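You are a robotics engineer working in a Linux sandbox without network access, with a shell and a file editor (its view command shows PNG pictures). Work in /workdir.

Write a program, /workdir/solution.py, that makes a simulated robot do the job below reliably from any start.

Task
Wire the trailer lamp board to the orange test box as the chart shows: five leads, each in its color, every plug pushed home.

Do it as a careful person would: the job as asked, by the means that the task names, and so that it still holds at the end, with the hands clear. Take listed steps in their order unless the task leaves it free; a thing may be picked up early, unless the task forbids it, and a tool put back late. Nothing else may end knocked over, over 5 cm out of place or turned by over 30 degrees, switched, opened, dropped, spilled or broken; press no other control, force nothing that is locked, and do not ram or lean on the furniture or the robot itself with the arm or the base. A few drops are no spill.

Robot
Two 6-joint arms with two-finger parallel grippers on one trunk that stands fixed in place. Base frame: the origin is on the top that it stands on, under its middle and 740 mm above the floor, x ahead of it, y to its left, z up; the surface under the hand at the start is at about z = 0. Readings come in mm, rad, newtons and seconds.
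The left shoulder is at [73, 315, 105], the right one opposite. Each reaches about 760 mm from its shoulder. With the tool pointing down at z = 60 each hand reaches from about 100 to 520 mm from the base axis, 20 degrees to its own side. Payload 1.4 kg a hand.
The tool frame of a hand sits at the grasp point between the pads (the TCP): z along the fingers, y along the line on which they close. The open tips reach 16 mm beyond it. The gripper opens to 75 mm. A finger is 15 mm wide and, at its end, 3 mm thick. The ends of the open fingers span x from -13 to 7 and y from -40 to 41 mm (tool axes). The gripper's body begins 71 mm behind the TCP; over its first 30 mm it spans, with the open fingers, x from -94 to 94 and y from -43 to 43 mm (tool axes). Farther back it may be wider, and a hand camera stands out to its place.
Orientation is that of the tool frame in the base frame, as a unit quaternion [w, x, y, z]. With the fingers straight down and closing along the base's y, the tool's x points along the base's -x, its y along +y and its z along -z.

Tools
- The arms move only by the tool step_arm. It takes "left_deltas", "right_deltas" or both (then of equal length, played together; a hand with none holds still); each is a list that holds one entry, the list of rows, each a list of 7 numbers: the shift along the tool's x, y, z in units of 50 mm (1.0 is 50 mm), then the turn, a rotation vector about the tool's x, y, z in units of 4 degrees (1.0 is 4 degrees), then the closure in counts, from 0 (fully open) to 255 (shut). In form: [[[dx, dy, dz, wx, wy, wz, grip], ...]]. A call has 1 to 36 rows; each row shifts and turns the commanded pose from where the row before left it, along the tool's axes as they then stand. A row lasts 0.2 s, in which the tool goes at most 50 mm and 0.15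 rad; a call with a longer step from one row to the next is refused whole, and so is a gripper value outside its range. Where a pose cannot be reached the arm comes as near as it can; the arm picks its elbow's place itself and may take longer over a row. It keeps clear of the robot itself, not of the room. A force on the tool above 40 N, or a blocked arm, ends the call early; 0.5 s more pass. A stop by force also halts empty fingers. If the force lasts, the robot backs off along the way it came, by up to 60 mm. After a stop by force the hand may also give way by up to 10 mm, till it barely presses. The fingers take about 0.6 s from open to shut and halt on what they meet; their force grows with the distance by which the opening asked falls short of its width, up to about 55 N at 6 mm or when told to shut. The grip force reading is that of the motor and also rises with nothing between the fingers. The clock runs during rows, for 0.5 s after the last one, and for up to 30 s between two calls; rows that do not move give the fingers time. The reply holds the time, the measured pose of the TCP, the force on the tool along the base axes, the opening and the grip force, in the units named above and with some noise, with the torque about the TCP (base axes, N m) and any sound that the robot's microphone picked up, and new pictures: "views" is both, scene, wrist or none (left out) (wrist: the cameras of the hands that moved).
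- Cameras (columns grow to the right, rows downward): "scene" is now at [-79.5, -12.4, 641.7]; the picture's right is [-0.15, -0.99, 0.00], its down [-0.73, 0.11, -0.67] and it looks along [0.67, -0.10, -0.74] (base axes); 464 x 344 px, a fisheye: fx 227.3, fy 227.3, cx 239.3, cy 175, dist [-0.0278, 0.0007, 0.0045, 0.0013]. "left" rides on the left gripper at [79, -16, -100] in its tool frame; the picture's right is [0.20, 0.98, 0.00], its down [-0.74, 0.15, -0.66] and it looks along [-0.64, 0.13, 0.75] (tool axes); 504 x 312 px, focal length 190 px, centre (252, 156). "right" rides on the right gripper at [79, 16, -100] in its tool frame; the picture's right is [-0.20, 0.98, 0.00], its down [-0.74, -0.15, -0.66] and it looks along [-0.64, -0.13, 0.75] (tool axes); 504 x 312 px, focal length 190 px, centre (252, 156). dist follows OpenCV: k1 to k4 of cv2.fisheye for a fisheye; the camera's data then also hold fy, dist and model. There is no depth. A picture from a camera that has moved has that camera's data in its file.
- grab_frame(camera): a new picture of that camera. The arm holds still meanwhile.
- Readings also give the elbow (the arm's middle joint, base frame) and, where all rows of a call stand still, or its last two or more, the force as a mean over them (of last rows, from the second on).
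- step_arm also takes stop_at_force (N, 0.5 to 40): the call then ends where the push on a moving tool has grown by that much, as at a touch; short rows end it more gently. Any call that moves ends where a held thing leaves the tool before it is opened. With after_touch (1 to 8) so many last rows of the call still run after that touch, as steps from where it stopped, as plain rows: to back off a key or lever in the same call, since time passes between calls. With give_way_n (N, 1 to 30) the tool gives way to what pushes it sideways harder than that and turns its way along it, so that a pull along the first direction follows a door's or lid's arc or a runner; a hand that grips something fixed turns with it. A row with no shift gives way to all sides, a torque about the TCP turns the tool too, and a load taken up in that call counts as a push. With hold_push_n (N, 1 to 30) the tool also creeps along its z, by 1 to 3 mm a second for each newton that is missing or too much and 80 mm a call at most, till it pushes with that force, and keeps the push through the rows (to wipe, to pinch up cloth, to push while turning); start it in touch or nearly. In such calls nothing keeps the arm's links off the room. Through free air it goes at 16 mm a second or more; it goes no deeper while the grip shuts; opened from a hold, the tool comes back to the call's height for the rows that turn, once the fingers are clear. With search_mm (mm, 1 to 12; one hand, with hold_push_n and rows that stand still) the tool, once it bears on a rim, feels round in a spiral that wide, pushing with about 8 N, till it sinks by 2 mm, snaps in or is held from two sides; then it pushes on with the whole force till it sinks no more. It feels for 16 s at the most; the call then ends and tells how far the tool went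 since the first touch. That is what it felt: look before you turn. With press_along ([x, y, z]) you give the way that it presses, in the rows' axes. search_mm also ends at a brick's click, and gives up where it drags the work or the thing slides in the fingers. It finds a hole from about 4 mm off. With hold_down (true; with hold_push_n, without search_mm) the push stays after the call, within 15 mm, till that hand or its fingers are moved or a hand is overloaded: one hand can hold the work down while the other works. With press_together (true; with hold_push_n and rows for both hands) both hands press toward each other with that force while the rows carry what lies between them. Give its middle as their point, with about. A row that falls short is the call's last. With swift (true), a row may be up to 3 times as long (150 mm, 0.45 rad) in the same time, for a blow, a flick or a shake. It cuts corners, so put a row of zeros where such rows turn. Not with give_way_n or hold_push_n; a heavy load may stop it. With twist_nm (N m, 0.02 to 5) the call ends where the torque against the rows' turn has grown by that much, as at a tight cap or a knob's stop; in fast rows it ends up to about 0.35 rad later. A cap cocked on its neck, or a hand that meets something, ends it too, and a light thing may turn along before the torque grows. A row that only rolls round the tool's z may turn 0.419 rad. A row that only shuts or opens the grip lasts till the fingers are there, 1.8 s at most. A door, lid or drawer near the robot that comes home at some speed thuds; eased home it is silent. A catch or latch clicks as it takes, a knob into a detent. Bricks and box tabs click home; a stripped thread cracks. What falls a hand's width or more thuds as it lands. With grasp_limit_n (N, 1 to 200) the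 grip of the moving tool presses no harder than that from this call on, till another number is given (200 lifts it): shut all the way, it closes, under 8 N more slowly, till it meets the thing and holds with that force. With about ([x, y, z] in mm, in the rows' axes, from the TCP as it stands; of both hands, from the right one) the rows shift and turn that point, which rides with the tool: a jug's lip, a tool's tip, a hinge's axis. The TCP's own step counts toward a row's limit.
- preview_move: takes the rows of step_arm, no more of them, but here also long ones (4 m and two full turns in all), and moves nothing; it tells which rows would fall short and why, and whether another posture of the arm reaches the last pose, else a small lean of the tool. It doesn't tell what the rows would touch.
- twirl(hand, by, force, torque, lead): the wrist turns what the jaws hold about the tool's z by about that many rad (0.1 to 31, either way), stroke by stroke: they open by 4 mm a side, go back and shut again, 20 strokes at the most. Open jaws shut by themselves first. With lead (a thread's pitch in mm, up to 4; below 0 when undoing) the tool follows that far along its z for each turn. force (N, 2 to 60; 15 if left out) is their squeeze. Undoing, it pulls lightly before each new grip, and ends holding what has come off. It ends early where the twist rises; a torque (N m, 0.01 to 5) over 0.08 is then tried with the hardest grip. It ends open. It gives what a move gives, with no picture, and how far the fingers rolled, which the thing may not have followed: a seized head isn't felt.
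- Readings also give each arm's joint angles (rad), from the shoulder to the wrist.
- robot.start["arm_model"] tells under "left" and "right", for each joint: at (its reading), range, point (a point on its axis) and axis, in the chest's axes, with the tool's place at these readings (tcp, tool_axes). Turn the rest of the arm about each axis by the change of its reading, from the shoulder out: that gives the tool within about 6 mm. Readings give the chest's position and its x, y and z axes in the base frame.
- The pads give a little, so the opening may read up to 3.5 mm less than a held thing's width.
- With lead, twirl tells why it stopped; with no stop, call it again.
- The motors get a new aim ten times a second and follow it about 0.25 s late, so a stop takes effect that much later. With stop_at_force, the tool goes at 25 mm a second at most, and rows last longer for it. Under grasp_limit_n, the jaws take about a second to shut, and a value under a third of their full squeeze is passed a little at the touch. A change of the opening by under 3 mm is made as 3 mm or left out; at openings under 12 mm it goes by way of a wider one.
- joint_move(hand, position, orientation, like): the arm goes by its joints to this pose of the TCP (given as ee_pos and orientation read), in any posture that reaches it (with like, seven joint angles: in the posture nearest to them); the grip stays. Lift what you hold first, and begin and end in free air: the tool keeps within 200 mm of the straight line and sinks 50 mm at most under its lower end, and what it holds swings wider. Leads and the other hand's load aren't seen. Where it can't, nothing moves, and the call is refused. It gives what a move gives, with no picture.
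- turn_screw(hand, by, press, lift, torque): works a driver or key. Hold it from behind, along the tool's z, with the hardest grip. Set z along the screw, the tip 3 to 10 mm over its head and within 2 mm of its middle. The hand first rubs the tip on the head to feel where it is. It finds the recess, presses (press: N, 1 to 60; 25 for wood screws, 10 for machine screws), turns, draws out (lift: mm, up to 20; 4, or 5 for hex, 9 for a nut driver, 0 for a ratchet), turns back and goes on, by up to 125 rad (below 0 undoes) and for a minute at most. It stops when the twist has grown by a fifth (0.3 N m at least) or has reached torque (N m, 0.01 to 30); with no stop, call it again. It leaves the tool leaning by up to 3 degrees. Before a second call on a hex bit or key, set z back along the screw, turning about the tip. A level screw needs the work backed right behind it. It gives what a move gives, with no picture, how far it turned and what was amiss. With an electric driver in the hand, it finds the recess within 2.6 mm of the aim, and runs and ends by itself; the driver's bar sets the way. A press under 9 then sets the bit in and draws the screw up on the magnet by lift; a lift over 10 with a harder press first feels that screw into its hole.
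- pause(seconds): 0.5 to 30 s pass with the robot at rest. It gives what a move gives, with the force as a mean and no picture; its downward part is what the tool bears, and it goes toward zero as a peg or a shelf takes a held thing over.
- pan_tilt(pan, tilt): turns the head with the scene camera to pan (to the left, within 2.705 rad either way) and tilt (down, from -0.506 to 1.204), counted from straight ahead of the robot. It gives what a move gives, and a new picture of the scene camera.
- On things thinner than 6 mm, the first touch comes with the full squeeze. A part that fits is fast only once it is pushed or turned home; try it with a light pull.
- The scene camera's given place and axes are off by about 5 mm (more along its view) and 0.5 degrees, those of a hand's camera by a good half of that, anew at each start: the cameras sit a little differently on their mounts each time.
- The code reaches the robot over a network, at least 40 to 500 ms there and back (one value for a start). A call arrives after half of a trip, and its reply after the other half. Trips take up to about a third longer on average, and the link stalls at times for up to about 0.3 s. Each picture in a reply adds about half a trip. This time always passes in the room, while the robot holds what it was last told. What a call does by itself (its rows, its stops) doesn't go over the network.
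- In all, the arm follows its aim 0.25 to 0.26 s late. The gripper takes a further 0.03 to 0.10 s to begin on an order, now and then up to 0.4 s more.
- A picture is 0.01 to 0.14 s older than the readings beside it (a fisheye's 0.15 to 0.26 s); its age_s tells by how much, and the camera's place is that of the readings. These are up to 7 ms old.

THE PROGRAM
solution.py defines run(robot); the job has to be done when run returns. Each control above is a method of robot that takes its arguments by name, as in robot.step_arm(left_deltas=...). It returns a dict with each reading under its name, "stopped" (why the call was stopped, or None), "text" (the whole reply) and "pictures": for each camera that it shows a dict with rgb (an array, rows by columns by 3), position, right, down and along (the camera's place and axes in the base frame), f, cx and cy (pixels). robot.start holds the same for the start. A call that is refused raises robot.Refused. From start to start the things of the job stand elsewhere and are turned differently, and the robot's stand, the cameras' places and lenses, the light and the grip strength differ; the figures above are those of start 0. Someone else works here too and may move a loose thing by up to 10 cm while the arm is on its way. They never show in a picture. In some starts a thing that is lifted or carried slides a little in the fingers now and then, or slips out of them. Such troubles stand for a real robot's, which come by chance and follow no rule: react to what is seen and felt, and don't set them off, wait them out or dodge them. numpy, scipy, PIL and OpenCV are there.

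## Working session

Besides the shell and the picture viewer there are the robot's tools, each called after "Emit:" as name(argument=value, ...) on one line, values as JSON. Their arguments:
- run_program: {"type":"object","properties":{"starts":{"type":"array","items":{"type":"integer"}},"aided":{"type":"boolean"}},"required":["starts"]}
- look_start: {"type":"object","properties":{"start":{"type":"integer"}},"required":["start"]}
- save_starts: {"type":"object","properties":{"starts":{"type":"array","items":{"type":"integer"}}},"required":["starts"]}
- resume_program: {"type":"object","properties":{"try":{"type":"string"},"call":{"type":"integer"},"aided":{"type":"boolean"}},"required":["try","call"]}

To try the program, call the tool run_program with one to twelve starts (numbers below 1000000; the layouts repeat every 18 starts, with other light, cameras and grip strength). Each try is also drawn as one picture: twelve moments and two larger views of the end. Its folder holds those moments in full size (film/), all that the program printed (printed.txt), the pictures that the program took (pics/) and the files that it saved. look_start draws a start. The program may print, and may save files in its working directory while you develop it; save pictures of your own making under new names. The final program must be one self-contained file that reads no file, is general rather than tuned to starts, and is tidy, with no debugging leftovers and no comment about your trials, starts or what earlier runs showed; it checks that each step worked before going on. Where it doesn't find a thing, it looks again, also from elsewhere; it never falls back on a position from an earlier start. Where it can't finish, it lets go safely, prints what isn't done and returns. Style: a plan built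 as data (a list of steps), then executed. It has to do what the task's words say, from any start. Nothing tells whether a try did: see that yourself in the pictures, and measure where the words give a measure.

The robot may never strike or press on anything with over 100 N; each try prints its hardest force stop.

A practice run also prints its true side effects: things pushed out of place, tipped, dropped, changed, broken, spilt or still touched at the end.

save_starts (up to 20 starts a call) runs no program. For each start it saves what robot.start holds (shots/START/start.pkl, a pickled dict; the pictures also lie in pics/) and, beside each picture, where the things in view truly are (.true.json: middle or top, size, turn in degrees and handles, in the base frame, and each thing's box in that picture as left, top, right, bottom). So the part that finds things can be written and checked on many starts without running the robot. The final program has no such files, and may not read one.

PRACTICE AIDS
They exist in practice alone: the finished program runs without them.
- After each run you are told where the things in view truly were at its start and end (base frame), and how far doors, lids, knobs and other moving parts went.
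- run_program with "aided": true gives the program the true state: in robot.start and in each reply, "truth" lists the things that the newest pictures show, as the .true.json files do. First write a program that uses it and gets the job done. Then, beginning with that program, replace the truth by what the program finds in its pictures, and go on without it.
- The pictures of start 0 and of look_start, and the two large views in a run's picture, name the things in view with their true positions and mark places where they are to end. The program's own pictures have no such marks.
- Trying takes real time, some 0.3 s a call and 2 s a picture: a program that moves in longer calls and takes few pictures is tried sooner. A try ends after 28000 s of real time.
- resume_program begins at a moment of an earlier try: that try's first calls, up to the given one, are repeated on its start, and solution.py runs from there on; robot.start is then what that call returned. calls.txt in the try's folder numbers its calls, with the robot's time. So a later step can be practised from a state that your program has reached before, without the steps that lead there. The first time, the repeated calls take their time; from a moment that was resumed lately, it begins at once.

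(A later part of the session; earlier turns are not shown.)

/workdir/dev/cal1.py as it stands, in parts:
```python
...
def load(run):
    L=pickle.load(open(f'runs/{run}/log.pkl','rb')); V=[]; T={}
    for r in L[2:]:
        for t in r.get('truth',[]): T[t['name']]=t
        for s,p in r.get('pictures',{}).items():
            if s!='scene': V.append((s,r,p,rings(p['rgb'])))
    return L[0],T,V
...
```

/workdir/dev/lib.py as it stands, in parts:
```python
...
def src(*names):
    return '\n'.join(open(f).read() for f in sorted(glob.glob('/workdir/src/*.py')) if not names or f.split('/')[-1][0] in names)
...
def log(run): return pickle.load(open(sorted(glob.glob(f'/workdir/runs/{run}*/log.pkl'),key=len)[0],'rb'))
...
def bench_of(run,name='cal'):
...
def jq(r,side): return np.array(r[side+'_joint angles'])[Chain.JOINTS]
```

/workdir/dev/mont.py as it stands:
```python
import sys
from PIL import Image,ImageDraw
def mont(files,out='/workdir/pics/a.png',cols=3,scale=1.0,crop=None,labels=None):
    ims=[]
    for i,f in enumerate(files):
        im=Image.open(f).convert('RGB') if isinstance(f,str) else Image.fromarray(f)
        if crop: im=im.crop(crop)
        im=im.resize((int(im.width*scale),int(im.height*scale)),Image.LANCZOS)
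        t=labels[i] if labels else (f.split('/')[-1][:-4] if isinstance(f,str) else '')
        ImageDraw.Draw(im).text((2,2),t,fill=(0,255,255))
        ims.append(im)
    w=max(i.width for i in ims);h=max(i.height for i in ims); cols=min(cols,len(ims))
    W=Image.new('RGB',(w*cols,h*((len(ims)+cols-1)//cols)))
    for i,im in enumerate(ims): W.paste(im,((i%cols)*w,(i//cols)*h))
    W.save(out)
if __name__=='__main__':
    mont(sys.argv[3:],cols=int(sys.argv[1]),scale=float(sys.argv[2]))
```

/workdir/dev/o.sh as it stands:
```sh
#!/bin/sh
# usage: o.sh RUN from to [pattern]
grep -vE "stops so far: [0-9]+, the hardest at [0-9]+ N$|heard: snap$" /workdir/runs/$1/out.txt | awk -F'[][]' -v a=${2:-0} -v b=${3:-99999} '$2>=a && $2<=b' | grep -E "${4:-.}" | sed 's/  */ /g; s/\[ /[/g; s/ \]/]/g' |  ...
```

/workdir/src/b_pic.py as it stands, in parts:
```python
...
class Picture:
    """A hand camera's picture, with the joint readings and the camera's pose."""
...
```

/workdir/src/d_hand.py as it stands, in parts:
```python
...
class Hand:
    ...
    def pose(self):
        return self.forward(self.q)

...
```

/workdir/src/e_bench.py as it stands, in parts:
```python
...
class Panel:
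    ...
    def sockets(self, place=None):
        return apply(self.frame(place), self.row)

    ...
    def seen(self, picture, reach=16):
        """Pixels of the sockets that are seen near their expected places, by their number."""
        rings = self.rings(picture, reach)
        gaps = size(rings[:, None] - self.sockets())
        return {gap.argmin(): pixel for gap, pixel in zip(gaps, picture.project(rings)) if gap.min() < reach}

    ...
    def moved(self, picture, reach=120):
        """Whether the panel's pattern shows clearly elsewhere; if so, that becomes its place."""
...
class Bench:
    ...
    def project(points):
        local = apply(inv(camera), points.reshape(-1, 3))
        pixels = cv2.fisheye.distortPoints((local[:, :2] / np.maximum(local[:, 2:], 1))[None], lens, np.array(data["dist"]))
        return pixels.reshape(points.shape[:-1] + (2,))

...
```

View /workdir/pics/a.png

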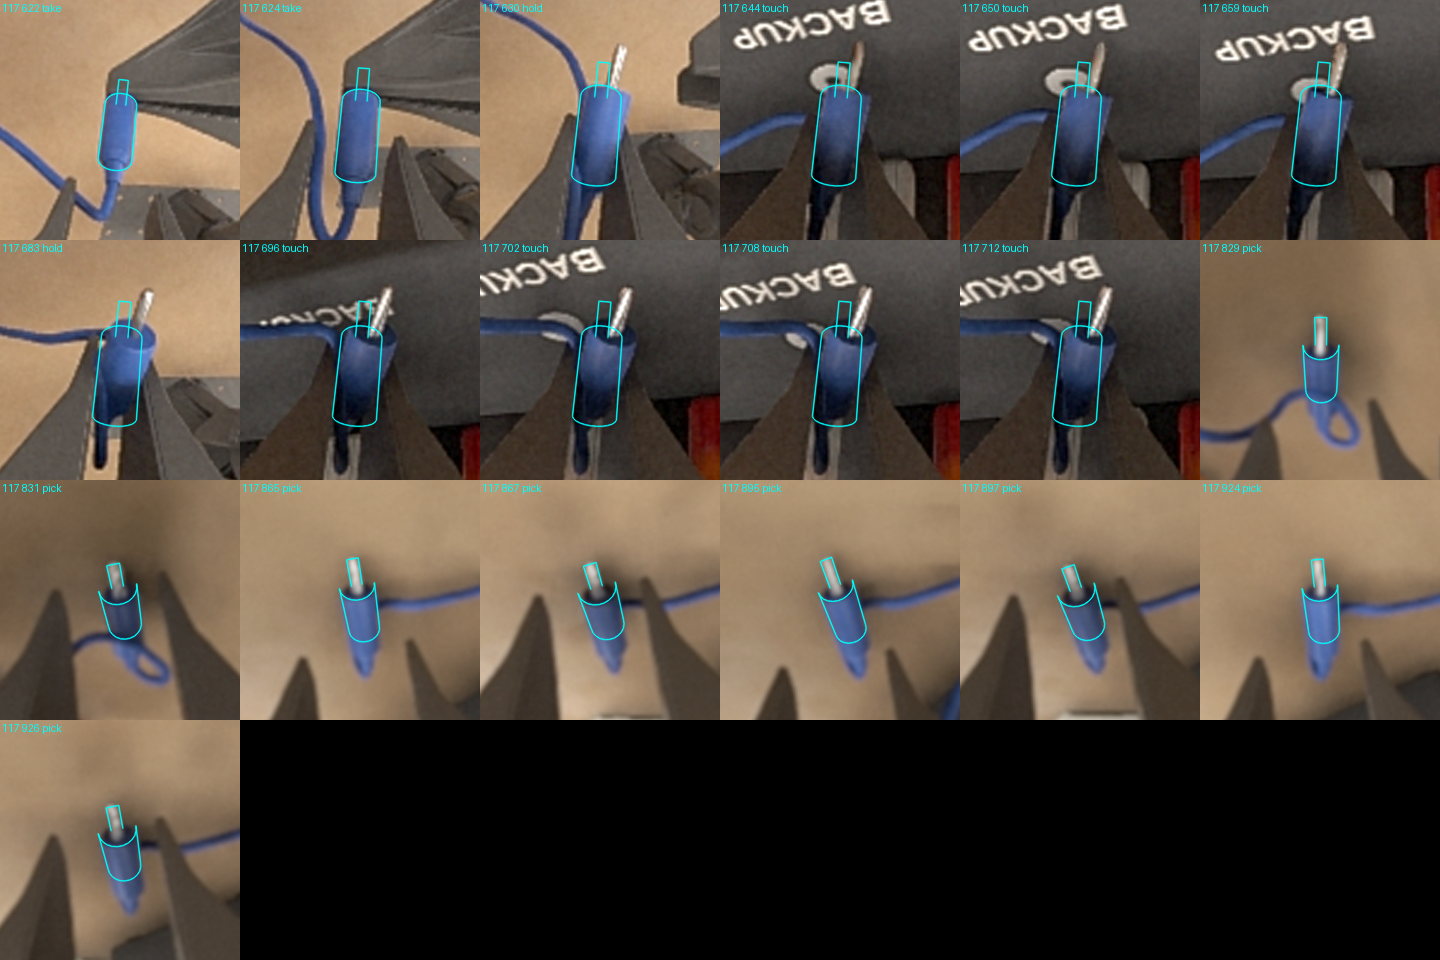

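```bash
cd /workdir; cat > dev/mv.py <<'E'
exec(open('/workdir/dev/lib.py').read()); exec(src())
# usage: mv.py RUN n...
run=sys.argv[1]; L=log(run); st=sorted(int(f.split('/s')[-1][:-4]) for f in glob.glob(f'/workdir/runs/{run}/s*.pkl'))
ims=[];lab=[]
for n in map(int,sys.argv[2:]):
    name='s%d'%max(s for s in st if s<n); b=bench_of(run,name); d=pickle.load(open(f'/workdir/runs/{run}/{name}.pkl','rb'))
    for p,s in zip(b.panels,d['patterns']): p.pattern=s
    r=[r for r in L['log'][:n] if r.get('pictures')][-1]; h=b.left; h.q=jq(r,'left'); p=Picture(r['pictures']['left'],h.pose@h.mount)
    im=p.rgb.copy()
    for panel in b.panels:
        for u in p.project(panel.sockets()): cv2.circle(im,tuple(map(int,u)),7,(0,255,255),1)
        print(n,panel.name,panel.place*[1,1,57.3],list(panel.seen(p,8)),panel.moved(p),np.array(panel.stats),panel.place*[1,1,57.3])
    ims.append(im); lab.append(str(n))
mont(ims,cols=2,labels=lab,scale=1.3)
E
python3 dev/mv.py 039_start117 1772 1782; grep CHANGES runs/039*/out.txt | cut -c1-150; W=150 dev/o.sh 039_start119 0 2900 "TROUBLE|CHANGES|robot:"
```

```text
1772 test box [289.63 141.75   0.03] [] False [0.   0.09] [289.63 141.75   0.03]
1772 lamp board [408.31 143.34  -0.86] [np.int64(0)] True [0.16 0.33] [510.09  66.85  18.64]
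1782 test box [289.63 141.75   0.03] [] False [0.   0.08] [289.63 141.75   0.03]
1782 lamp board [509.61  68.28  18.64] [] True [0.09 0.44] [568.53  95.89  -0.86]
runs/039_start117/out.txt:[1772] CHANGES ['lamp board'] [array([289.6, 141.8,   0. ]), array([509.6,  68.3,  18.6])]
runs/039_start117/out.txt:[1782] CHANGES ['lamp board'] [array([289.6, 141.8,   0. ]), array([568.5,  94.4,  -0.9])]
runs/039_start117/out.txt:[3363] CHANGES ['lamp board'] [array([289.6, 141.8,   0. ]), array([562.7, 212.8,   0.6])]
runs/039_start119/out.txt:[865] CHANGES ['test box'] [array([307. , 128.8,   4.4]), array([393.2,  95.9,  -0.4])]
[141] TROUBLE no green plug is seen where it can be taken 
[167] TROUBLE something holds the right hand back 
[502] TROUBLE the right hand missed the yellow plug 
[623] robot: step_arm left hand out of reach, approached as far as the arm can: row 1 (row 1: the arm can't take that pose from this posture; short by
[626] robot: step_arm left hand out of reach, approached as far as the arm can: row 1 (row 1: the arm can't take that pose from this posture; short by
[838] TROUBLE the right hand can't reach its goal 
[865] CHANGES ['test box'] [array([307. , 128.8, 4.4]), array([393.2, 95.9, -0.4])]
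[866] TROUBLE things on the bench have changed 
```

View /workdir/pics/a.png

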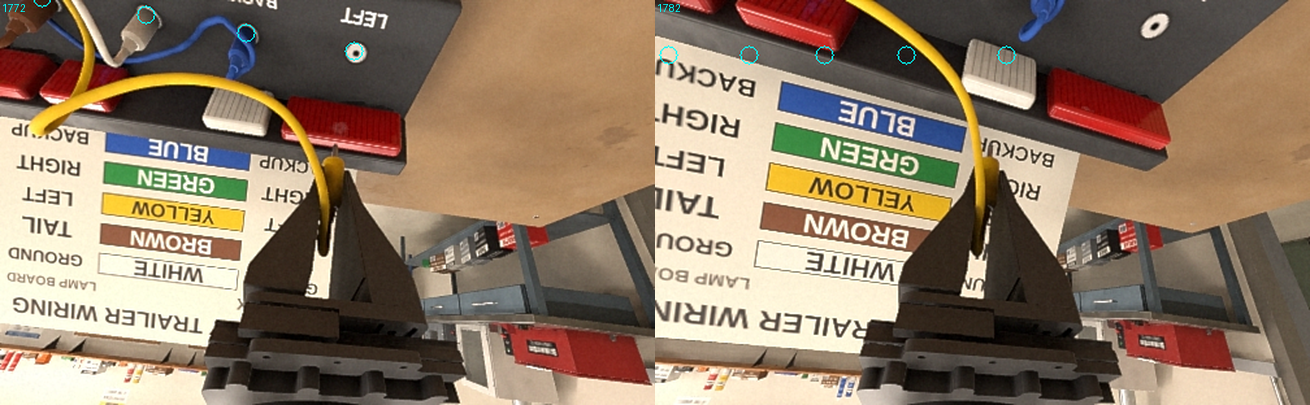

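```bash
cd /workdir; ls; wc -l src/*.py; cat src/e_bench.py
```

```text
__pycache__
dev
mk.sh
old
pics
runs
shots
solution.py
src
start0
truth.py
  141 src/a_kin.py
   88 src/b_pic.py
  143 src/c_plug.py
  157 src/d_hand.py
  376 src/e_bench.py
  226 src/f_grasp.py
  546 src/g_work.py
   73 src/h_run.py
 1750 total


# ---------------------------------------------------------------- the bench

CHART = {"white": "GROUND", "brown": "TAIL", "yellow": "LEFT", "green": "RIGHT", "blue": "BACKUP"}

# The sockets' labels, with their places along the row (mm to the left).
BOX_SOCKETS = {"GROUND": 100, "TAIL": 50, "LEFT": 0, "RIGHT": -50, "BACKUP": -100}
BOARD_SOCKETS = {"LEFT": 150, "BACKUP": 70, "GROUND": 0, "TAIL": -70, "RIGHT": -150}

TRUNK = np.array([-50.0, 0.0])
GENTLY = 14  # mm a row


class Panel:
    """A row of five sockets. Its frame lies under the middle one, x away from the labels, y along the row."""

    def __init__(self, name, orange, height, labels, solids):
        self.name, self.orange, self.height, self.solids = name, orange, height, solids
        self.labels, self.row = list(labels), np.array([[0, y, height] for y in labels.values()], float)
        self.place = self.pattern = None

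    def frame(self, place=None):
        x, y, turn = self.place if place is None else place
        return pose([x, y, 0], [0, 0, turn])

    def sockets(self, place=None):
        return apply(self.frame(place), self.row)

    def under(self, points):
        """Whether the panel's level top is under these points."""
        low, high = np.array(self.solids[0])[:, :2]
        return box_distance(apply(inv(self.frame()), points)[..., :2], low, np.minimum(high, [35, 999])) < 0

    def rings(self, picture, reach):
        """The empty sockets of this panel that a picture shows within some reach of their expected places."""
        sockets = self.sockets()
        rings = find_rings(picture, self.height, sockets.min(0) - reach - 12, sockets.max(0) + reach + 12)
        if not len(rings):
            return rings
        around = picture.project(rings[:, None] + [[0, 14, 0], [0, -14, 0], [14, 0, 0]])
        redness = np.median(sample(picture.rgb[..., 0] * 1.0 - picture.rgb[..., 2], around), 1)
        return rings[(redness > 70) == self.orange]

    def whole_row(self, picture):
        """Pixels of all five sockets by their number, known by their spacing; empty if one is missing."""
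        rings, length = self.rings(picture, 90), self.row[0, 1] - self.row[-1, 1]
        for first, last in permutations(rings, 2):
            if abs(size(first - last) / length - 1) < 0.15 and first[1] > last[1]:
                gaps = size((first + last) / 2 + (self.row[:, 1:2] * (first - last) / length)[:, None] - rings)
                if gaps.min(1).max() < 0.04 * length:
                    return dict(enumerate(picture.project(rings[gaps.argmin(1)])))
        return {}

    def seen(self, picture, reach=16):
        """Pixels of the sockets that are seen near their expected places, by their number."""
        rings = self.rings(picture, reach)
        gaps = size(rings[:, None] - self.sockets())
        return {gap.argmin(): pixel for gap, pixel in zip(gaps, picture.project(rings)) if gap.min() < reach}

    def marks(self, picture, margin=0, turn=0.0):
        """The light and dark marks on the panel's top and a margin round it, as from above, and where the picture shows them."""
        low, high = np.array(self.solids[0])
        grid = level_grid(self.height, low - margin, np.minimum(high, [30, 999, 999]) + margin, 1.5)
        pixels = picture.project(grid, inv(self.frame(self.place + [0, 0, turn])) @ picture.camera)
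        grey = sample(picture.rgb.mean(2), pixels)
        return np.clip((grey - cv2.GaussianBlur(grey, (0, 0), 3)) / 25, -1, 1), picture.holds(pixels)

    def learn(self, pictures):
        """Keeps the pattern of the labels and, as they are all alike, more faintly of the rings."""
        marks, shown = zip(*[self.marks(picture) for picture in pictures])
        self.pattern = np.ma.median(np.ma.array(marks, mask=~np.array(shown)), 0).filled(0).astype(np.float32)
        self.pattern[-27:] *= 0.5

    def moved(self, picture, reach=120):
        """Whether the panel's pattern shows clearly elsewhere; if so, that becomes its place."""
        turns = rad(np.arange(-21, 22, 1.5))
        scores = np.array([cv2.matchTemplate(np.multiply(*self.marks(picture, reach, turn)), self.pattern, cv2.TM_CCORR)
                           for turn in turns]) / np.sum(self.pattern ** 2)
        shifts = level_grid(0, (-reach, -reach), (reach + 1, reach + 1), 1.5)
        staying = scores[np.abs(turns) < rad(4)][:, size(shifts) < 12].max()
        turn, row, column = np.unravel_index(scores.argmax(), scores.shape)
        self.stats = staying, scores[:, size(shifts) > 20].max()  #dev
        if scores.max() < max(0.33, 1.4 * staying):
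            return False
        self.place = self.place + [0, 0, turns[turn]]
        self.place[:2] = apply(self.frame(), shifts[row, column])[:2]
        return True


class Bench:
    """What is known of the two hands and the things between them."""

    def __init__(self, robot):
        self.robot = robot
        self.left, self.right = self.hands = Hand(robot, "left"), Hand(robot, "right")
        self.box = Panel("test box", True, 48.5, BOX_SOCKETS, [([-52, -130, 0], [29, 130, 48])])
        self.board = Panel("lamp board", False, 39.0, BOARD_SOCKETS,
                           [([-39, -210, 0], [77, 210, 39]), ([35, -210, 0], [77, 210, 92]), ([135, -250, 0], [290, 250, 275])])
        self.panels = self.box, self.board
        self.plugged, self.last_seen, self.missed, self.last_way = {}, {}, [], UP
        self.colour = self.edges = None

    @property
    def state(self):
        """How the left and the right hand hold the lead at hand and how many of its ends are set; None till the panels are known."""
        return None if self.box.pattern is None else (self.left.kind, self.right.kind, len(self.own_sockets()))

    @property
    def popped(self):
        """Whether a plug has been heard to come out that still counts as set."""
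        return len(self.plugged) > self.left.seated + self.right.seated

    def other(self, hand):
        return self.right if hand is self.left else self.left

    def seats(self, colour):
        return [(panel, panel.labels.index(CHART[colour])) for panel in self.panels]

    def own_sockets(self):
        """Panel and number of the sockets in which the lead at hand is set."""
        return [seat for seat, colour in self.plugged.items() if colour == self.colour]

    def other_leads(self):
        """Where the other leads that are still loose were seen."""
        return [place for colour, place in self.last_seen.items() if colour != self.colour and colour not in self.plugged.values()]

    def slack(self, hand, T):
        """How much cord is to spare with a hand at some poses, where the lead's other end is held or set."""
        other = self.other(hand)
        anchors = [panel.sockets()[index] + 70 * UP for panel, index in self.own_sockets()]
        anchors += [apply(other.pose @ other.hold, TAIL)] if other.kind else []
        if not (anchors and hand.kind):
            return np.full(T.shape[:-2], CORD)
        return CORD - size(apply(T @ hand.hold, TAIL) - anchors[0])

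    def on_table(self, points):
        """How far inside the table's outline some points are."""
        return -(points[..., :2] @ self.edges[:, :2].T + self.edges[:, 2]).max(-1)

    def off_panels(self, points):
        """Distance of points from the trunk, the panels, the chart and the plugs set so far."""
        gaps = [size(points[..., :2] - TRUNK) - 85]
        for panel in self.panels:
            if panel.place is not None:
                local = apply(inv(panel.frame()), points)
                gaps += [box_distance(local, low, high) for low, high in panel.solids]
                gaps += [box_distance(local - panel.row[index], [-7, -7, 0], [7, 7, 45])
                         for owner, index in self.plugged if owner is panel]
        return np.min(gaps, 0)

    def over_cords(self, hand, q):
        """Distance of the arm from the space in which the cords of plugs that are set may stand."""
        centres, radii = hand.balls(q)
        gaps = [box_distance(centres - panel.sockets()[index], [-60, -60, -200], [60, 60, 75]) for panel, index in self.plugged]
        return (np.min(gaps + [centres[..., 2]], 0) - radii).min(-1)

    def clearance(self, hand, q, first=0):
        """Distance of the arm from the things on the bench, leaving out its first balls, and of the hand from its arm."""
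        centres, radii = hand.balls(q)
        count = len(HAND_BALLS)
        own = size(centres[..., :count, None, :] - centres[..., None, -4:, :]) - radii[:count, None] - 66
        feet = [box_distance(centres[..., :count, :] - arm.chain.base, [-50, -50, 0], [50, 50, 130]) - radii[:count] - 22 for arm in self.hands]
        free = np.minimum(centres[..., 2], self.off_panels(centres))
        return np.min([(free - radii)[..., first:].min(-1), own.min((-1, -2)), np.min(feet, (0, -1))], 0)

    def apart(self, hand, q, other_q=None, first=0):
        """Distance between the arms, leaving out the first balls of each against those of the other."""
        other = self.other(hand)
        (centres, radii), (others, _) = hand.balls(q), other.balls(other.q if other_q is None else other_q)
        radii[len(HAND_BALLS):] += 22
        gaps = size(centres[..., :, None, :] - others[..., None, :, :]) - radii[:, None] - radii
        gaps[..., :first, :first] = np.inf
        return gaps.min((-1, -2))

    def travel(self, hand, goal, margin=30, pace=30):
        """Goes to joint angles, straight or by the shortest detour that keeps clear."""
        def shortfall(routes):
            share = np.linspace(0, 1, 12)[:, None]
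            q = (routes[:, :-1, None] * (1 - share) + routes[:, 1:, None] * share).reshape(len(routes), -1, 6)
            T = hand.forward(q)
            tips = T[..., :3, 3]
            gone = np.cumsum(size(np.diff(tips, axis=1, prepend=tips[:, :1])), 1)
            lack = 0
            for room in (self.clearance(hand, q), self.apart(hand, q), self.over_cords(hand, q), self.slack(hand, T)):
                need = np.minimum(room[:, :1] + 0.3 * gone, room[:, -1:] + 0.3 * (gone[:, -1:] - gone))
                lack = lack + np.maximum(np.minimum(need, margin) - room - 2, 0).max(1)
            return 100 * lack + gone[:, -1] + 60 * size(np.diff(q, axis=1)).sum(1), lack

        def routes(vias):
            vias = np.clip(vias.reshape(-1, 2, 6), *(hand.chain.limits + [0.08, -0.08]).T)
            return np.concatenate([np.tile(hand.q, (len(vias), 1, 1)), vias, np.tile(goal, (len(vias), 1, 1))], 1)

        if self.slack(hand, hand.forward(goal)) < min(self.slack(hand, hand.pose), 0) - 20:
            raise Trouble(f"the cord is too short for the {hand.side} hand's way")
        vias = np.linspace(hand.q, goal, 4)[1:3].ravel()
        if shortfall(routes(vias))[1][0] > 0:
            vias, _ = maximise(lambda tries: -shortfall(routes(tries))[0], vias, [0.25] * 12, rounds=7, count=150)
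        if shortfall(routes(vias))[1][0] > margin / 2:
            raise Trouble(f"the {hand.side} arm finds no free way")
        hand.follow(routes(vias)[0, 1:], pace)

    def back_off(self, hand):
        """A short move back along the fingers or, where there is no room for it, toward the most room."""
        q, reach = hand.joints(backed(hand.pose, 45))
        q = np.vstack([hand.q, q, np.clip(hand.q + RANDOM.normal(0, 0.04, (300, 6)), *hand.chain.limits.T)])
        room = np.minimum(self.clearance(hand, q), self.apart(hand, q))
        hand.follow([q[1 if reach > 0.05 and room[1] > min(room[0], 15) else room.argmax()]], pace=GENTLY)

    def inspect(self, picture):
        """Follows a panel that has been moved and forgets plugs that have come out; tells whether all is as it was."""
        changes = [panel.name for panel in self.panels if panel.moved(picture)]
        for seat in [(panel, index) for panel in self.panels for index in panel.seen(picture, 8)]:
            if self.popped and seat in self.plugged:
                changes.append(self.plugged.pop(seat))
        if changes: say('CHANGES', changes, [p.place * [1, 1, 57.3] for p in self.panels])  #dev
        return not changes

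    def park(self, hand, backing=0):
        """Takes a hand out of the way; gently, if a cord that the other hand holds could be caught on it."""
        side = np.sign(hand.chain.base[1])
        rest = hand.joints(leaning(hand.chain.base + [170, side * 150, 190], side * rad(42), rad(25)))[0]
        if size(rest - hand.q) > 0.1:
            for _ in range(backing):
                self.back_off(hand)
            self.travel(hand, rest, pace=GENTLY if self.other(hand).kind else 35)


def leaning(position, heading, lean, roll=0.0):
    """Fingers down, but leaning toward a heading; with no roll the camera is on the low side."""
    return pose(position) @ about(2, heading) @ about(1, np.pi - lean) @ about(2, roll)


def in_clear_view(hand, T, points):
    """Whether the camera of a hand at the pose T has these points in its picture and beyond its own fingers."""
    x, y, z = np.moveaxis(apply(inv(T @ hand.mount), points), -1, 0)
    return (np.abs(x) < 1.15 * z) & (y > -0.68 * z) & (y < 0.45 * np.abs(x) - 0.32 * z) & (y < 0.5 * z)


# ---------------------------------------------------------------- finding the panels and the arms' errors

def head_view(bench, pan):
    """The head camera's picture, and a function that gives the pixels of points."""
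    bench.robot.pan_tilt(pan=pan, tilt=1.0)
    bench.robot.pause(seconds=0.5)
    data = bench.robot.grab_frame(camera="scene")["pictures"]["scene"]
    camera = frame(data["position"], data["right"], data["down"], data["along"])
    lens = np.array([[data["f"], 0, data["cx"]], [0, data.get("fy", data["f"]), data["cy"]], [0, 0, 1]])

    def project(points):
        local = apply(inv(camera), points.reshape(-1, 3))
        pixels = cv2.fisheye.distortPoints((local[:, :2] / np.maximum(local[:, 2:], 1))[None], lens, np.array(data["dist"]))
        return pixels.reshape(points.shape[:-1] + (2,))

    return data["rgb"], project


def table_edges(rgb, project):
    """Lines round all that has the colour of the table between the arms."""
    grid = level_grid(0, (-150, -900), (800, 1100), 5)
    colours = chroma(cv2.GaussianBlur(sample(rgb, project(grid)), (0, 0), 1))
    alike = size(colours - np.median(colours[size(grid - [60, 0, 0]) < 90], 0)) < 0.11
    _, labels, stats, _ = cv2.connectedComponentsWithStats(cv2.morphologyEx(alike.astype(np.uint8), cv2.MORPH_OPEN, np.ones((5, 5))))
    return ConvexHull(grid[(labels > 0) & (stats[labels, cv2.CC_STAT_AREA] > 300)][:, :2]).equations


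def spot_box(bench):
    """Rough place of the orange box, from the head camera, which also shows the table's edges."""
    for pan in (0.2, -0.3, 0.7):
        rgb, project = head_view(bench, pan)
        bench.edges = table_edges(rgb, project)
        grid = level_grid(bench.box.height, (40, -400), (560, 650), 2)
        hue, saturation, value = cv2.split(cv2.cvtColor(sample(rgb, project(grid)), cv2.COLOR_RGB2HSV))
        orange = ((hue > 12) & (hue < 44) & (saturation > 0.67) & (value > 90)).astype(np.uint8)
        outlines, _ = cv2.findContours(cv2.morphologyEx(orange, cv2.MORPH_CLOSE, np.ones((5, 5))), cv2.RETR_EXTERNAL, cv2.CHAIN_APPROX_NONE)
        for outline in outlines:
            corners = cv2.boxPoints(cv2.minAreaRect(outline))[:, ::-1] * 2 + grid[0, 0, :2]
            short, long = sorted(np.diff(corners[:3], axis=0), key=size)
            if 230 < size(long) < 300 and 65 < size(short) < 130:
                turn = np.arctan(-long[0] / long[1])
                return np.r_[corners.mean(0) + (size(short) / 2 - 29) * np.array([np.cos(turn), np.sin(turn)]), turn]
    raise Trouble("the orange test box is not in sight")


def survey_poses(bench, hand, count):
    """Well spread joint angles from which a hand's camera sees both rows of sockets."""
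    sockets = np.vstack([panel.sockets() for panel in bench.panels])
    position = sockets.mean(0) * [1, 1, 0] + RANDOM.uniform([-200, -300, 120], [80, 300, 220], (30000, 3))
    outward = np.arctan2(*(position - hand.chain.base).T[1::-1])
    heading, lean, roll = RANDOM.uniform([-0.9, 0.1, -1.9], [0.9, 1.1, 1.9], (30000, 3)).T
    T = leaning(position, outward + heading, lean, roll)
    q, room = hand.joints(T)
    sight = (T @ hand.mount)[:, None, :3, 3] - sockets
    seen = in_clear_view(hand, T, sockets) & (sight[..., 2] / size(sight) ** 2 > 1 / 480)
    worth = seen.sum(1) + 3 * seen.reshape(-1, 2, 5).all(2).sum(1)
    good = np.flatnonzero((room > 0.15) & (worth > 3))
    good = good[(bench.clearance(hand, q[good]) > 45) & (bench.apart(hand, q[good]) > 60)]
    chosen = [good[np.argmax(worth[good] - size(sight[good]).max(1) / 1000)]]
    while len(chosen) < count:
        novelty = size((q[good, None] - q[chosen]) * [2, 1.5, 1.5, 1, 1, 0.6]).min(1)
        chosen.append(good[np.argmax(novelty * worth[good])])
    route = [chosen.pop(0)]
    while chosen:
        route.append(chosen.pop(np.argmin(size(q[chosen] - q[route[-1]]))))
    return q[route]


def adjust(bench, views):
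    """Fits both arms' errors and the panels' places to the rings seen; each view has a little play of its own."""
    spread = np.r_[0.012, 0.012, 0.012, 0.06, 0.06, 0.06, 12, 6, 3, 0.012, 0.012, 0.004, 0.004, 0.004]
    mounts = [hand.mount for hand in bench.hands]

    def misses(x):
        arms, places, plays = x[:28].reshape(2, 14), x[28:34].reshape(2, 3), x[34:].reshape(-1, 6)
        bench.box.place, bench.board.place = places
        sockets = {panel: panel.sockets() for panel in bench.panels}
        result = [(arms / spread).ravel(), plays.ravel() / 0.0015]
        for hand, mount, arm in zip(bench.hands, mounts, arms):
            hand.offsets = arm[:6]
            hand.foot = pose(hand.chain.base + arm[6:9], [*arm[9:11], 0]) @ pose(-hand.chain.base)
            hand.mount = pose([7, 0, 16], arm[11:]) @ pose([-7, 0, -16]) @ mount
            own = [n for n, view in enumerate(views) if view[0] is hand]
            for n, camera in zip(own, hand.forward([views[n][1].q for n in own] + plays[own]) @ hand.mount):
                _, picture, rows = views[n]
                picture.camera = camera
                result += [(picture.project(sockets[panel][list(row)]) - list(row.values())).ravel() / 0.12
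                           for panel, row in rows.items() if row]
        return np.concatenate(result)

    x = np.r_[np.zeros(28), bench.box.place, bench.board.place, np.zeros(6 * len(views))]
    for loss in ("linear", "soft_l1"):
        x = least_squares(misses, x, x_scale="jac", loss=loss, f_scale=2, max_nfev=6).x
    say(np.round(x[:28].reshape(2, 14) * np.r_[[57.3] * 6, 1, 1, 1, [57.3] * 5], 1).tolist(), 'play', np.degrees(x[34:].std()).round(2))  #dev
    return np.abs(misses(x))


def table_colour(bench, pictures):
    """The chroma of the bare table round the box."""
    points = apply(bench.box.frame(), level_grid(0, (-200, -400), (100, 400), 10).reshape(-1, 3))
    points = points[(points[:, 0] < bench.box.place[0] - 80) | (np.abs(points[:, 1] - bench.box.place[1]) > 250)]
    colours = np.vstack([sample(p.rgb, p.project(points)[None])[0, p.holds(p.project(points))] for p in pictures])
    return np.median(chroma(colours[colours.max(1) > 90]), 0)


def calibrate(bench):
    """Finds the panels, and by their sockets the errors of both arms and their cameras."""
    bench.box.place = bench.board.place = None
    for hand in bench.hands:
        hand.offsets, hand.foot = np.zeros(6), np.eye(4)
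        hand.follow(reaching(hand, hand.pose[:3, 3] * [1, 1, 0] + 190 * UP)[0], pace=30)
        bench.park(hand)
    bench.box.place = spot_box(bench)
    bench.board.place = bench.box.place + np.r_[115 * bench.box.frame()[:2, 0], 0]
    views = []
    for hand in bench.hands:
        pictures = []
        for q in survey_poses(bench, hand, 10):
            with suppress(Trouble):
                bench.travel(hand, q, margin=50, pace=40)
            pictures.append(hand.look())
            views.append((hand, pictures[-1], {panel: panel.whole_row(pictures[-1]) for panel in bench.panels}))
        hand.mount = place_by_fingers(pictures, hand.mount, hand.opening)
        bench.park(hand)
    first = adjust(bench, views)
    views = [(hand, picture, {panel: panel.seen(picture) for panel in bench.panels}) for hand, picture, _ in views]
    misses = adjust(bench, views)
    counts = [sum(len(rows[panel]) for owner, _, rows in views if owner is hand) for hand in bench.hands for panel in bench.panels]
    say('fit', first.mean().round(2), counts)  #dev
    if max(first.mean(), misses.mean()) > 1 or min(counts) < 5:
        raise Trouble("the pictures of the sockets don't agree")
    for panel in bench.panels:
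        panel.learn([picture for _, picture, _ in views])
    for hand in bench.hands:
        hand.table = table_colour(bench, [picture for owner, picture, _ in views if owner is hand])
    say('rings', [sum(map(len, rows.values())) for h, p, rows in views], 'miss', misses.mean().round(2), misses.max().round(1), 'box', bench.box.place * [1, 1, 57.3], 'board', bench.board.place * [1, 1, 57.3], 'table', [(h.table * 100).round() for h in bench.hands])  #dev
    STORE['views'] = [(h.side, p, {k.name: r for k, r in rows.items()}) for h, p, rows in views]  #dev
```

```bash
cd /workdir; cat src/a_kin.py src/b_pic.py src/h_run.py; cat dev/hdr.py dev/g8.py mk.sh
```

```text
from contextlib import suppress
from itertools import permutations, product

import cv2
import numpy as np
from scipy.optimize import least_squares, linear_sum_assignment
from scipy.spatial import ConvexHull
from scipy.spatial.transform import Rotation

rad, inv = np.radians, np.linalg.inv
UP = np.array([0.0, 0.0, 1.0])
RANDOM = np.random.default_rng(0)


class Trouble(Exception):
    """A step did not work out."""


# ---------------------------------------------------------------- geometry

def unit(v):
    v = np.asarray(v, float)
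    return v / size(v)[..., None]


def pose(position=(0, 0, 0), turn=(0, 0, 0)):
    """A 4x4 pose, or a stack of them, from positions and rotation vectors."""
    position, turn = np.broadcast_arrays(np.asarray(position, float), np.asarray(turn, float))
    T = np.zeros(position.shape[:-1] + (4, 4))
    T[..., :3, :3] = Rotation.from_rotvec(turn.reshape(-1, 3).copy()).as_matrix().reshape(position.shape + (3,))
    T[..., :3, 3] = position
    T[..., 3, 3] = 1
    return T


def about(axis, angle):
    """A turn about the x (0), y (1) or z (2) axis."""
    return pose(turn=np.multiply.outer(angle, np.eye(3)[axis]))


def frame(position, x, y, z):
    return pose(position, Rotation.from_matrix(np.stack([x, y, z], -1)).as_rotvec())


def turn_of(T):
    return Rotation.from_matrix(T[..., :3, :3]).as_rotvec()


def apply(T, points):
    """Points given in the frame T, in the frame that T is given in."""
    points = np.asarray(points, float)
    moved = np.atleast_2d(points) @ np.swapaxes(T[..., :3, :3], -1, -2) + T[..., None, :3, 3]
    return moved if points.ndim > 1 else moved[..., 0, :]


def size(v):
    return np.linalg.norm(v, axis=-1)


def short(value, need):
    return np.maximum(need - value, 0)


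def raised(T, height):
    return pose([0, 0, height]) @ T


def backed(T, distance):
    return T @ pose([0, 0, -distance])


def box_distance(points, low, high):
    beyond = np.maximum(np.asarray(low) - points, points - np.asarray(high))
    return size(np.maximum(beyond, 0)) + np.minimum(beyond.max(-1), 0)


def maximise(score, guess, spread, rounds=10, count=300):
    """Cross-entropy search; score takes a stack of candidates."""
    best, mean, shape = np.array(guess, float), np.array(guess, float), np.diag(np.square(spread))
    for _ in range(rounds):
        tries = np.vstack([best, RANDOM.multivariate_normal(mean, shape, count)])
        scores = score(tries)
        elite = tries[np.argsort(-scores)[:count // 10]]
        best, shape, mean = elite[0], 0.15 * shape + np.cov(elite.T), elite.mean(0)
    return best, scores.max()


class Chain:
    """Closed-form kinematics of one arm: a yaw, three pitches, a wrist yaw and a roll."""

    JOINTS = [0, 1, 3, 4, 5, 6]

    def __init__(self, start, side):
        model, chest = start["arm_model"][side], np.array(start["chest position"])
        self.at = np.array(model["at"])[self.JOINTS]
        self.limits = np.array(model["range"])[self.JOINTS]
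        self.points = np.array(model["point"])[self.JOINTS] + chest
        self.axes = unit(np.array(model["axis"])[self.JOINTS])
        self.rest = frame(model["tcp"] + chest, *model["tool_axes"])
        self.base = self.points[0] * [1, 1, 0]
        wrist = self.points[5] + self.axes[5] * ((self.points[4] - self.points[5]) @ self.axes[5])
        self.wrist = apply(inv(self.rest), wrist)
        outward = np.cross(self.axes[1], UP)
        plane = (np.vstack([self.points[1:4], wrist]) - self.base) @ np.array([UP, outward]).T @ [1, 1j]
        self.shoulder, self.links = plane[0], np.abs(np.diff(plane))
        angles = self._angles(self.rest)[0]
        self.sense = np.sign(np.diag(self._angles(self.forward(self.at + 0.01 * np.eye(6)))[0] - angles))
        self.zero = self.at - self.sense * angles

    def shifts(self, q):
        """How each link has moved from its place in the arm model."""
        T, links = np.eye(4), []
        for angle, point, axis in zip(np.moveaxis(q - self.at, -1, 0), self.points, self.axes):
            T = T @ pose(point, np.multiply.outer(angle, axis)) @ pose(-point)
            links.append(T)
        return links

    def forward(self, q):
        return self.shifts(q)[-1] @ self.rest

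    def _angles(self, T):
        wrist = apply(T, self.wrist) - self.base
        heading = np.arctan2(wrist[..., 1], wrist[..., 0])
        local = about(2, -heading) @ T
        pitch = np.pi - np.arctan2(local[..., 0, 2], -local[..., 2, 2])
        local = about(1, np.pi - pitch) @ local
        swing = np.arcsin(np.clip(local[..., 1, 2], -1, 1))
        roll = np.arctan2(-local[..., 0, 1], -local[..., 0, 0])
        upper, fore, hand = self.links
        span = wrist[..., 2] + 1j * np.hypot(wrist[..., 0], wrist[..., 1]) - self.shoulder - hand * np.exp(1j * pitch)
        cosine = (np.abs(span) ** 2 - upper ** 2 - fore ** 2) / (2 * upper * fore)
        elbow = np.arccos(np.clip(cosine, -1, 1))
        lift = np.angle(span / (upper + fore * np.exp(1j * elbow)))
        return np.stack([-heading, lift, elbow, pitch - lift - elbow, swing, roll], -1), np.abs(cosine) < 1

    def inverse(self, T, offsets):
        """Joint readings for a tool pose, and their least distance from a limit (below 0: out of reach)."""
        angles, reached = self._angles(T)
        q = self.zero + self.sense * angles - offsets
        room = np.minimum(q - self.limits[:, 0], self.limits[:, 1] - q).min(-1)
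        return q, np.where(reached, np.minimum(room, angles[..., 2] - 0.2), -1.0)

# ---------------------------------------------------------------- pictures

class Picture:
    """A hand camera's picture, with the joint readings and the camera's pose."""

    def __init__(self, data, camera, q=None):
        self.rgb, self.camera, self.q = data["rgb"], camera, q
        self.f, self.centre = data["f"], np.array([data["cx"], data["cy"]])

    def project(self, points, camera=None):
        local = apply(inv(self.camera if camera is None else camera), points)
        return local[..., :2] / np.maximum(local[..., 2:], 1) * self.f + self.centre

    def on_level(self, pixels, height):
        """Where the lines of sight through these pixels meet a level plane."""
        rays = np.insert((pixels - self.centre) / self.f, 2, 1, -1) @ self.camera[:3, :3].T
        eye = self.camera[:3, 3]
        return eye + rays * (height - eye[2]) / np.minimum(rays[..., 2:], -1e-3)

    def holds(self, pixels, margin=2):
        return np.all((pixels > margin) & (pixels < 2 * self.centre - margin), -1)


def sample(image, pixels):
    """The image's values at an array of places, given as rows by columns by two."""
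    return cv2.remap(image.astype(np.float32, copy=False), (pixels - 0.5).astype(np.float32), None, cv2.INTER_CUBIC,
                     borderMode=cv2.BORDER_REPLICATE)


def level_grid(height, low, high, step):
    x, y = np.meshgrid(np.arange(low[0], high[0], step), np.arange(low[1], high[1], step), indexing="ij")
    return np.stack([x, y, np.full(x.shape, height)], -1).astype(float)


def find_rings(picture, height, low, high):
    """Centres of the white rings round empty sockets, on a level plane between two corners."""
    step, half = 0.75, 15
    grid = level_grid(height, low, high, step)
    pixels = picture.project(grid)
    grey = sample(picture.rgb.min(2), pixels)
    radius = step * np.hypot(*np.mgrid[-half:half + 1, -half:half + 1])
    ring = cv2.GaussianBlur(((radius > 2.2) & (radius < 7.6)).astype(np.float32), (0, 0), 1.3)
    match = np.pad(cv2.matchTemplate(grey, ring, cv2.TM_CCOEFF_NORMED), half)
    contrast = cv2.filter2D(grey, -1, (ring - ring.mean()) / ring.var() / ring.size)
    peaks = (match == cv2.dilate(match, np.ones((15, 15)))) & (match > 0.78) & (contrast > 50) & picture.holds(pixels, 10)
    rings = []
    for i, j in np.argwhere(peaks):
        lines = np.array([match[i - 1:i + 2, j], match[i, j - 1:j + 2]])
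        rings.append(grid[i, j] + step * np.r_[(lines @ [1, 0, -1]) / (lines @ [2, -4, 2]), 0])
    return np.reshape(rings, (-1, 3))


def fit_ring(picture, centre):
    """A ring's centre near a guess and at its height, by the outer edge alone, and the share of that edge that shows."""
    angles = rad(np.arange(0, 360, 10))
    rim, grey = np.c_[np.cos(angles), np.sin(angles), 0 * angles], picture.rgb.min(2).astype(np.float32)

    def edge(shifts):
        inner, outer = [sample(grey, picture.project(centre + shifts[:, None] * [1, 1, 0] + radius * rim)) for radius in (6.6, 8.5)]
        return inner - outer

    shift, _ = maximise(lambda shifts: np.sqrt(np.maximum(edge(shifts), 0)).mean(1), np.zeros(3), [3, 3, 1], rounds=9)
    return centre + shift * [1, 1, 0], np.mean(edge(shift[None]) > 30)


FINGER_OUTLINE = np.array([[7.3, 6.0, -5.7], [6.1, 2.7, 14.8], [6.1, 0.3, 15.1], [-5.7, 0.0, 15.3], [-18.7, 0.0, -0.7]])


def place_by_fingers(pictures, mount, opening):
    """The camera's pose on the hand, from the dark outline that the open fingers have in all pictures."""
    grey = np.percentile([p.rgb.max(2) for p in pictures], 75, axis=0).astype(np.float32)
    steps = np.linspace(0, 4, 41)
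    outline = np.stack([np.interp(steps, range(5), column) for column in FINGER_OUTLINE.T], -1) + [0, opening / 2, 0]

    def contrast(shifts):
        total = -size(shifts) ** 2 / 50
        for side in (1, -1):
            pixels = pictures[0].project(outline * [1, side, 1], pose(shifts) @ mount)
            outward = side * unit(np.gradient(pixels, axis=1))[..., ::-1] * [-1, 1]
            total = total + np.mean([sample(grey, pixels + reach * outward) - sample(grey, pixels - reach * outward)
                                     for reach in (0.6, 1.5)], (0, 2))
        return total

    shift, score = maximise(contrast, np.zeros(3), [4, 4, 4], rounds=12, count=500)
    if score < 40:
        raise Trouble("the fingers don't stand out in the pictures")
    return pose(shift) @ mount


# ---------------------------------------------------------------- the job

# The way of one lead. A step is due when the state is as given: how the left hand and the right hand hold the lead,
# and how many of its ends are set. Further steps for the same state are taken only if the ones before failed.
ROUTE = [
    *[((None, None, 0), take_lead)] * 2, ((None, None, 0), fetch_lead),
    (("cord", None, 0), drop_left), ((None, "cord", 0), drop_right),
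    ((None, "sleeve", 0), move_lead),
    *[(("sleeve", None, 0), take_other_end)] * 4, (("sleeve", None, 0), drop_left),
    (("sleeve", "pin", 0), drop_left),
    *[((None, "pin", 0), hand_over)] * 3, ((None, "pin", 0), drop_right),
    *[(("back", None, 0), take_other_end)] * 4, (("back", None, 0), drop_left),
    *[(("back", "pin", 0), insert)] * 2, (("back", "pin", 0), drop_left),
    *[((None, "pin", 1), hand_over)] * 3, ((None, "pin", 1), drop_right),
    (("back", None, 1), insert), (("back", None, 1), review_hold), (("back", None, 1), insert), (("back", None, 1), drop_left),
    ((None, None, 1), take_loose_end), ((None, None, 1), unplug),
]
ROUNDS = 5
IDLE = (None, None, 0)
PREPARATION = [(None, None, calibrate)] * 3 + [(None, IDLE, survey_leads)]


def make_plan(bench):
    """Steps of (colour, state, action): the leads on the right first, near leads before those beyond them; then a check,
    and all that again for what is still missing."""
    places = {colour: bench.last_seen.get(colour, np.array([900, 900, 0])) for colour in CHART}
    order = sorted(CHART, key=lambda colour: (places[colour][1] > bench.box.place[1], places[colour][0]))
    wiring = [(colour, state, action) for colour in order for state, action in ROUTE * ROUNDS]
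    return wiring + [(None, IDLE, check_wiring)] + wiring + [(None, IDLE, withdraw)] * 3


def take_stock(bench):
    """After a trouble: hands that hold nothing open and withdraw."""
    for hand in bench.hands:
        hand.send(np.zeros((1, 6)))
        if hand.kind and not grips(hand, hand.kind):
            bench.last_seen[bench.colour] = hand.pose[:3, 3] * [1, 1, 0]
            hand.kind = None
    for hand in bench.hands:
        if not hand.kind:
            with suppress(Trouble):
                release(bench, hand)


def execute(bench, steps):
    for colour, state, action in steps:
        try:
            if colour != bench.colour:
                for hand in bench.hands:
                    if hand.kind:
                        put_down(bench, hand)
                bench.colour = colour
            if state == bench.state:
                say('STEP', colour, state, action.__name__, round(bench.left.reply['time_s'])); save(bench, f's{len(LOG)}')  #dev
                action(bench)
        except (Trouble, bench.robot.Refused, ValueError, IndexError) as trouble:
            print(f"{action.__name__}: {trouble}")
            say('TROUBLE', trouble, '' if isinstance(trouble, Trouble) else traceback.format_exc())  #dev
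            take_stock(bench)


def run(robot):
    bench = Bench(robot)
    execute(bench, PREPARATION)
    save(bench, 'cal')  #dev
    if bench.state:
        execute(bench, make_plan(bench))
    missing = [f"the {colour} plug in {CHART[colour]} of the {panel.name}"
               for colour in CHART for panel, index in bench.seats(colour) if (panel, index) not in bench.plugged]
    print("Not done: " + "; ".join(missing) if missing else "All five leads are wired.")
    say('END', len(bench.plugged), bench.left.reply['time_s'], round(time.process_time()))  #dev

import pickle, os, time, traceback
np.set_printoptions(precision=1, suppress=True, linewidth=220)
OUT = open('out.txt', 'w') if 'runs' in os.getcwd() else None
def say(*a): print(f'[{len(LOG)}]', *a, file=OUT, flush=True)
LOG = []; STORE = {}; TRACE = []
class Spy:
    def __init__(s, robot): s.r = robot; s.start = robot.start; s.Refused = robot.Refused; STORE['start'] = robot.start; s.truth = {}
    def __getattr__(s, name):
        def call(**k):
            r = getattr(s.r, name)(**k)
            LOG.append(dict(r, call=name, args={a: b for a, b in k.items() if 'deltas' not in a}))
            extra = [l for l in r['text'].split('\n') if l and not l.startswith(('left_', 'right_', 'chest', 'head pan', 'time_s', 'stops so far', 'heard: snap')) and 'joints allow' not in l]
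            if name in ('step_arm', 'joint_move') and extra: say('   robot:', name, ' | '.join(extra)[:400])
            return r
        return call
def dump(bench=None):
    for k in list(STORE):
        if k == 'views': STORE[k] = [(s, p.__dict__, r) for s, p, r in STORE[k]]
    pickle.dump(dict(STORE, log=LOG), open('log.pkl', 'wb'))
def save(bench, name):
    pickle.dump(dict(n=len(LOG), hands=[{k: getattr(h, k) for k in ('offsets', 'foot', 'q', 'mount', 'aim', 'heading', 'bias', 'grip', 'hold', 'kind', 'table', 'lit', 'seated')} for h in bench.hands], places=[p.place for p in bench.panels], patterns=[p.pattern for p in bench.panels], last_seen=bench.last_seen, edges=bench.edges, colour=bench.colour, plugged=[(bench.panels.index(p), i, c) for (p, i), c in bench.plugged.items()]), open(name + '.pkl', 'wb'))
def restore(bench, path):
    d = pickle.load(open(path, 'rb'))
    for h, s in zip(bench.hands, d['hands']): h.__dict__.update(s)
    for p, s in zip(bench.panels, d['places']): p.place = s
    for p, s in zip(bench.panels, d['patterns']): p.pattern = s
    bench.edges = d.get('edges')
    bench.last_seen = d.get('last_seen', {}); bench.colour = d.get('colour')
    bench.plugged = {(bench.panels[p], i): c for p, i, c in d.get('plugged', [])}
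    if 'seated' not in d['hands'][0]: bench.left.seated = len(bench.plugged)
def note(tag, hand, sight, *plugs):
    p = sight.picture
    STORE.setdefault('notes', []).append(dict(n=len(LOG), tag=tag, side=hand.side, pic=p.__dict__, plugs=plugs, pose=hand.pose, truth=hand.reply.get('truth')))
def resumed(robot, run, name):
    d = f'/workdir/runs/{run}/'
    spy = Spy(robot); now = robot.start; first = pickle.load(open(d + 'log.pkl', 'rb'))['start']
    spy.start = STORE['start'] = first
    relax = Hand.relax; Hand.relax = lambda s: None
    bench = Bench(spy); Hand.relax = relax
    restore(bench, d + name + '.pkl')
    for h in bench.hands: h.note(now)
    return bench
def peek(bench, tag, hand):
    if not bench.robot.start.get('truth'): return
    r = bench.robot.grab_frame(camera='scene'); STORE.setdefault('peeks', []).append((len(LOG), tag, r['pictures']['scene']['rgb']))
    say('   peek', tag, hand.pose[:3, 3].round(), 'lean', np.degrees(np.arccos(-hand.pose[2, 2])).round(), [(list(map(int, t['centre'])), t['tilt']) for t in r.get('truth') or [] if t['name'] == bench.colour + ' bullet plug' or tag == 'pulled' and 'box' in t['name']])
job = run
def run(robot):
    try: job(Spy(robot))
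    except Exception: say(traceback.format_exc())
    finally: dump()
#!/bin/sh
cd /workdir; cat src/*.py dev/hdr.py "$@" > solution.py; python -m py_compile solution.py
```

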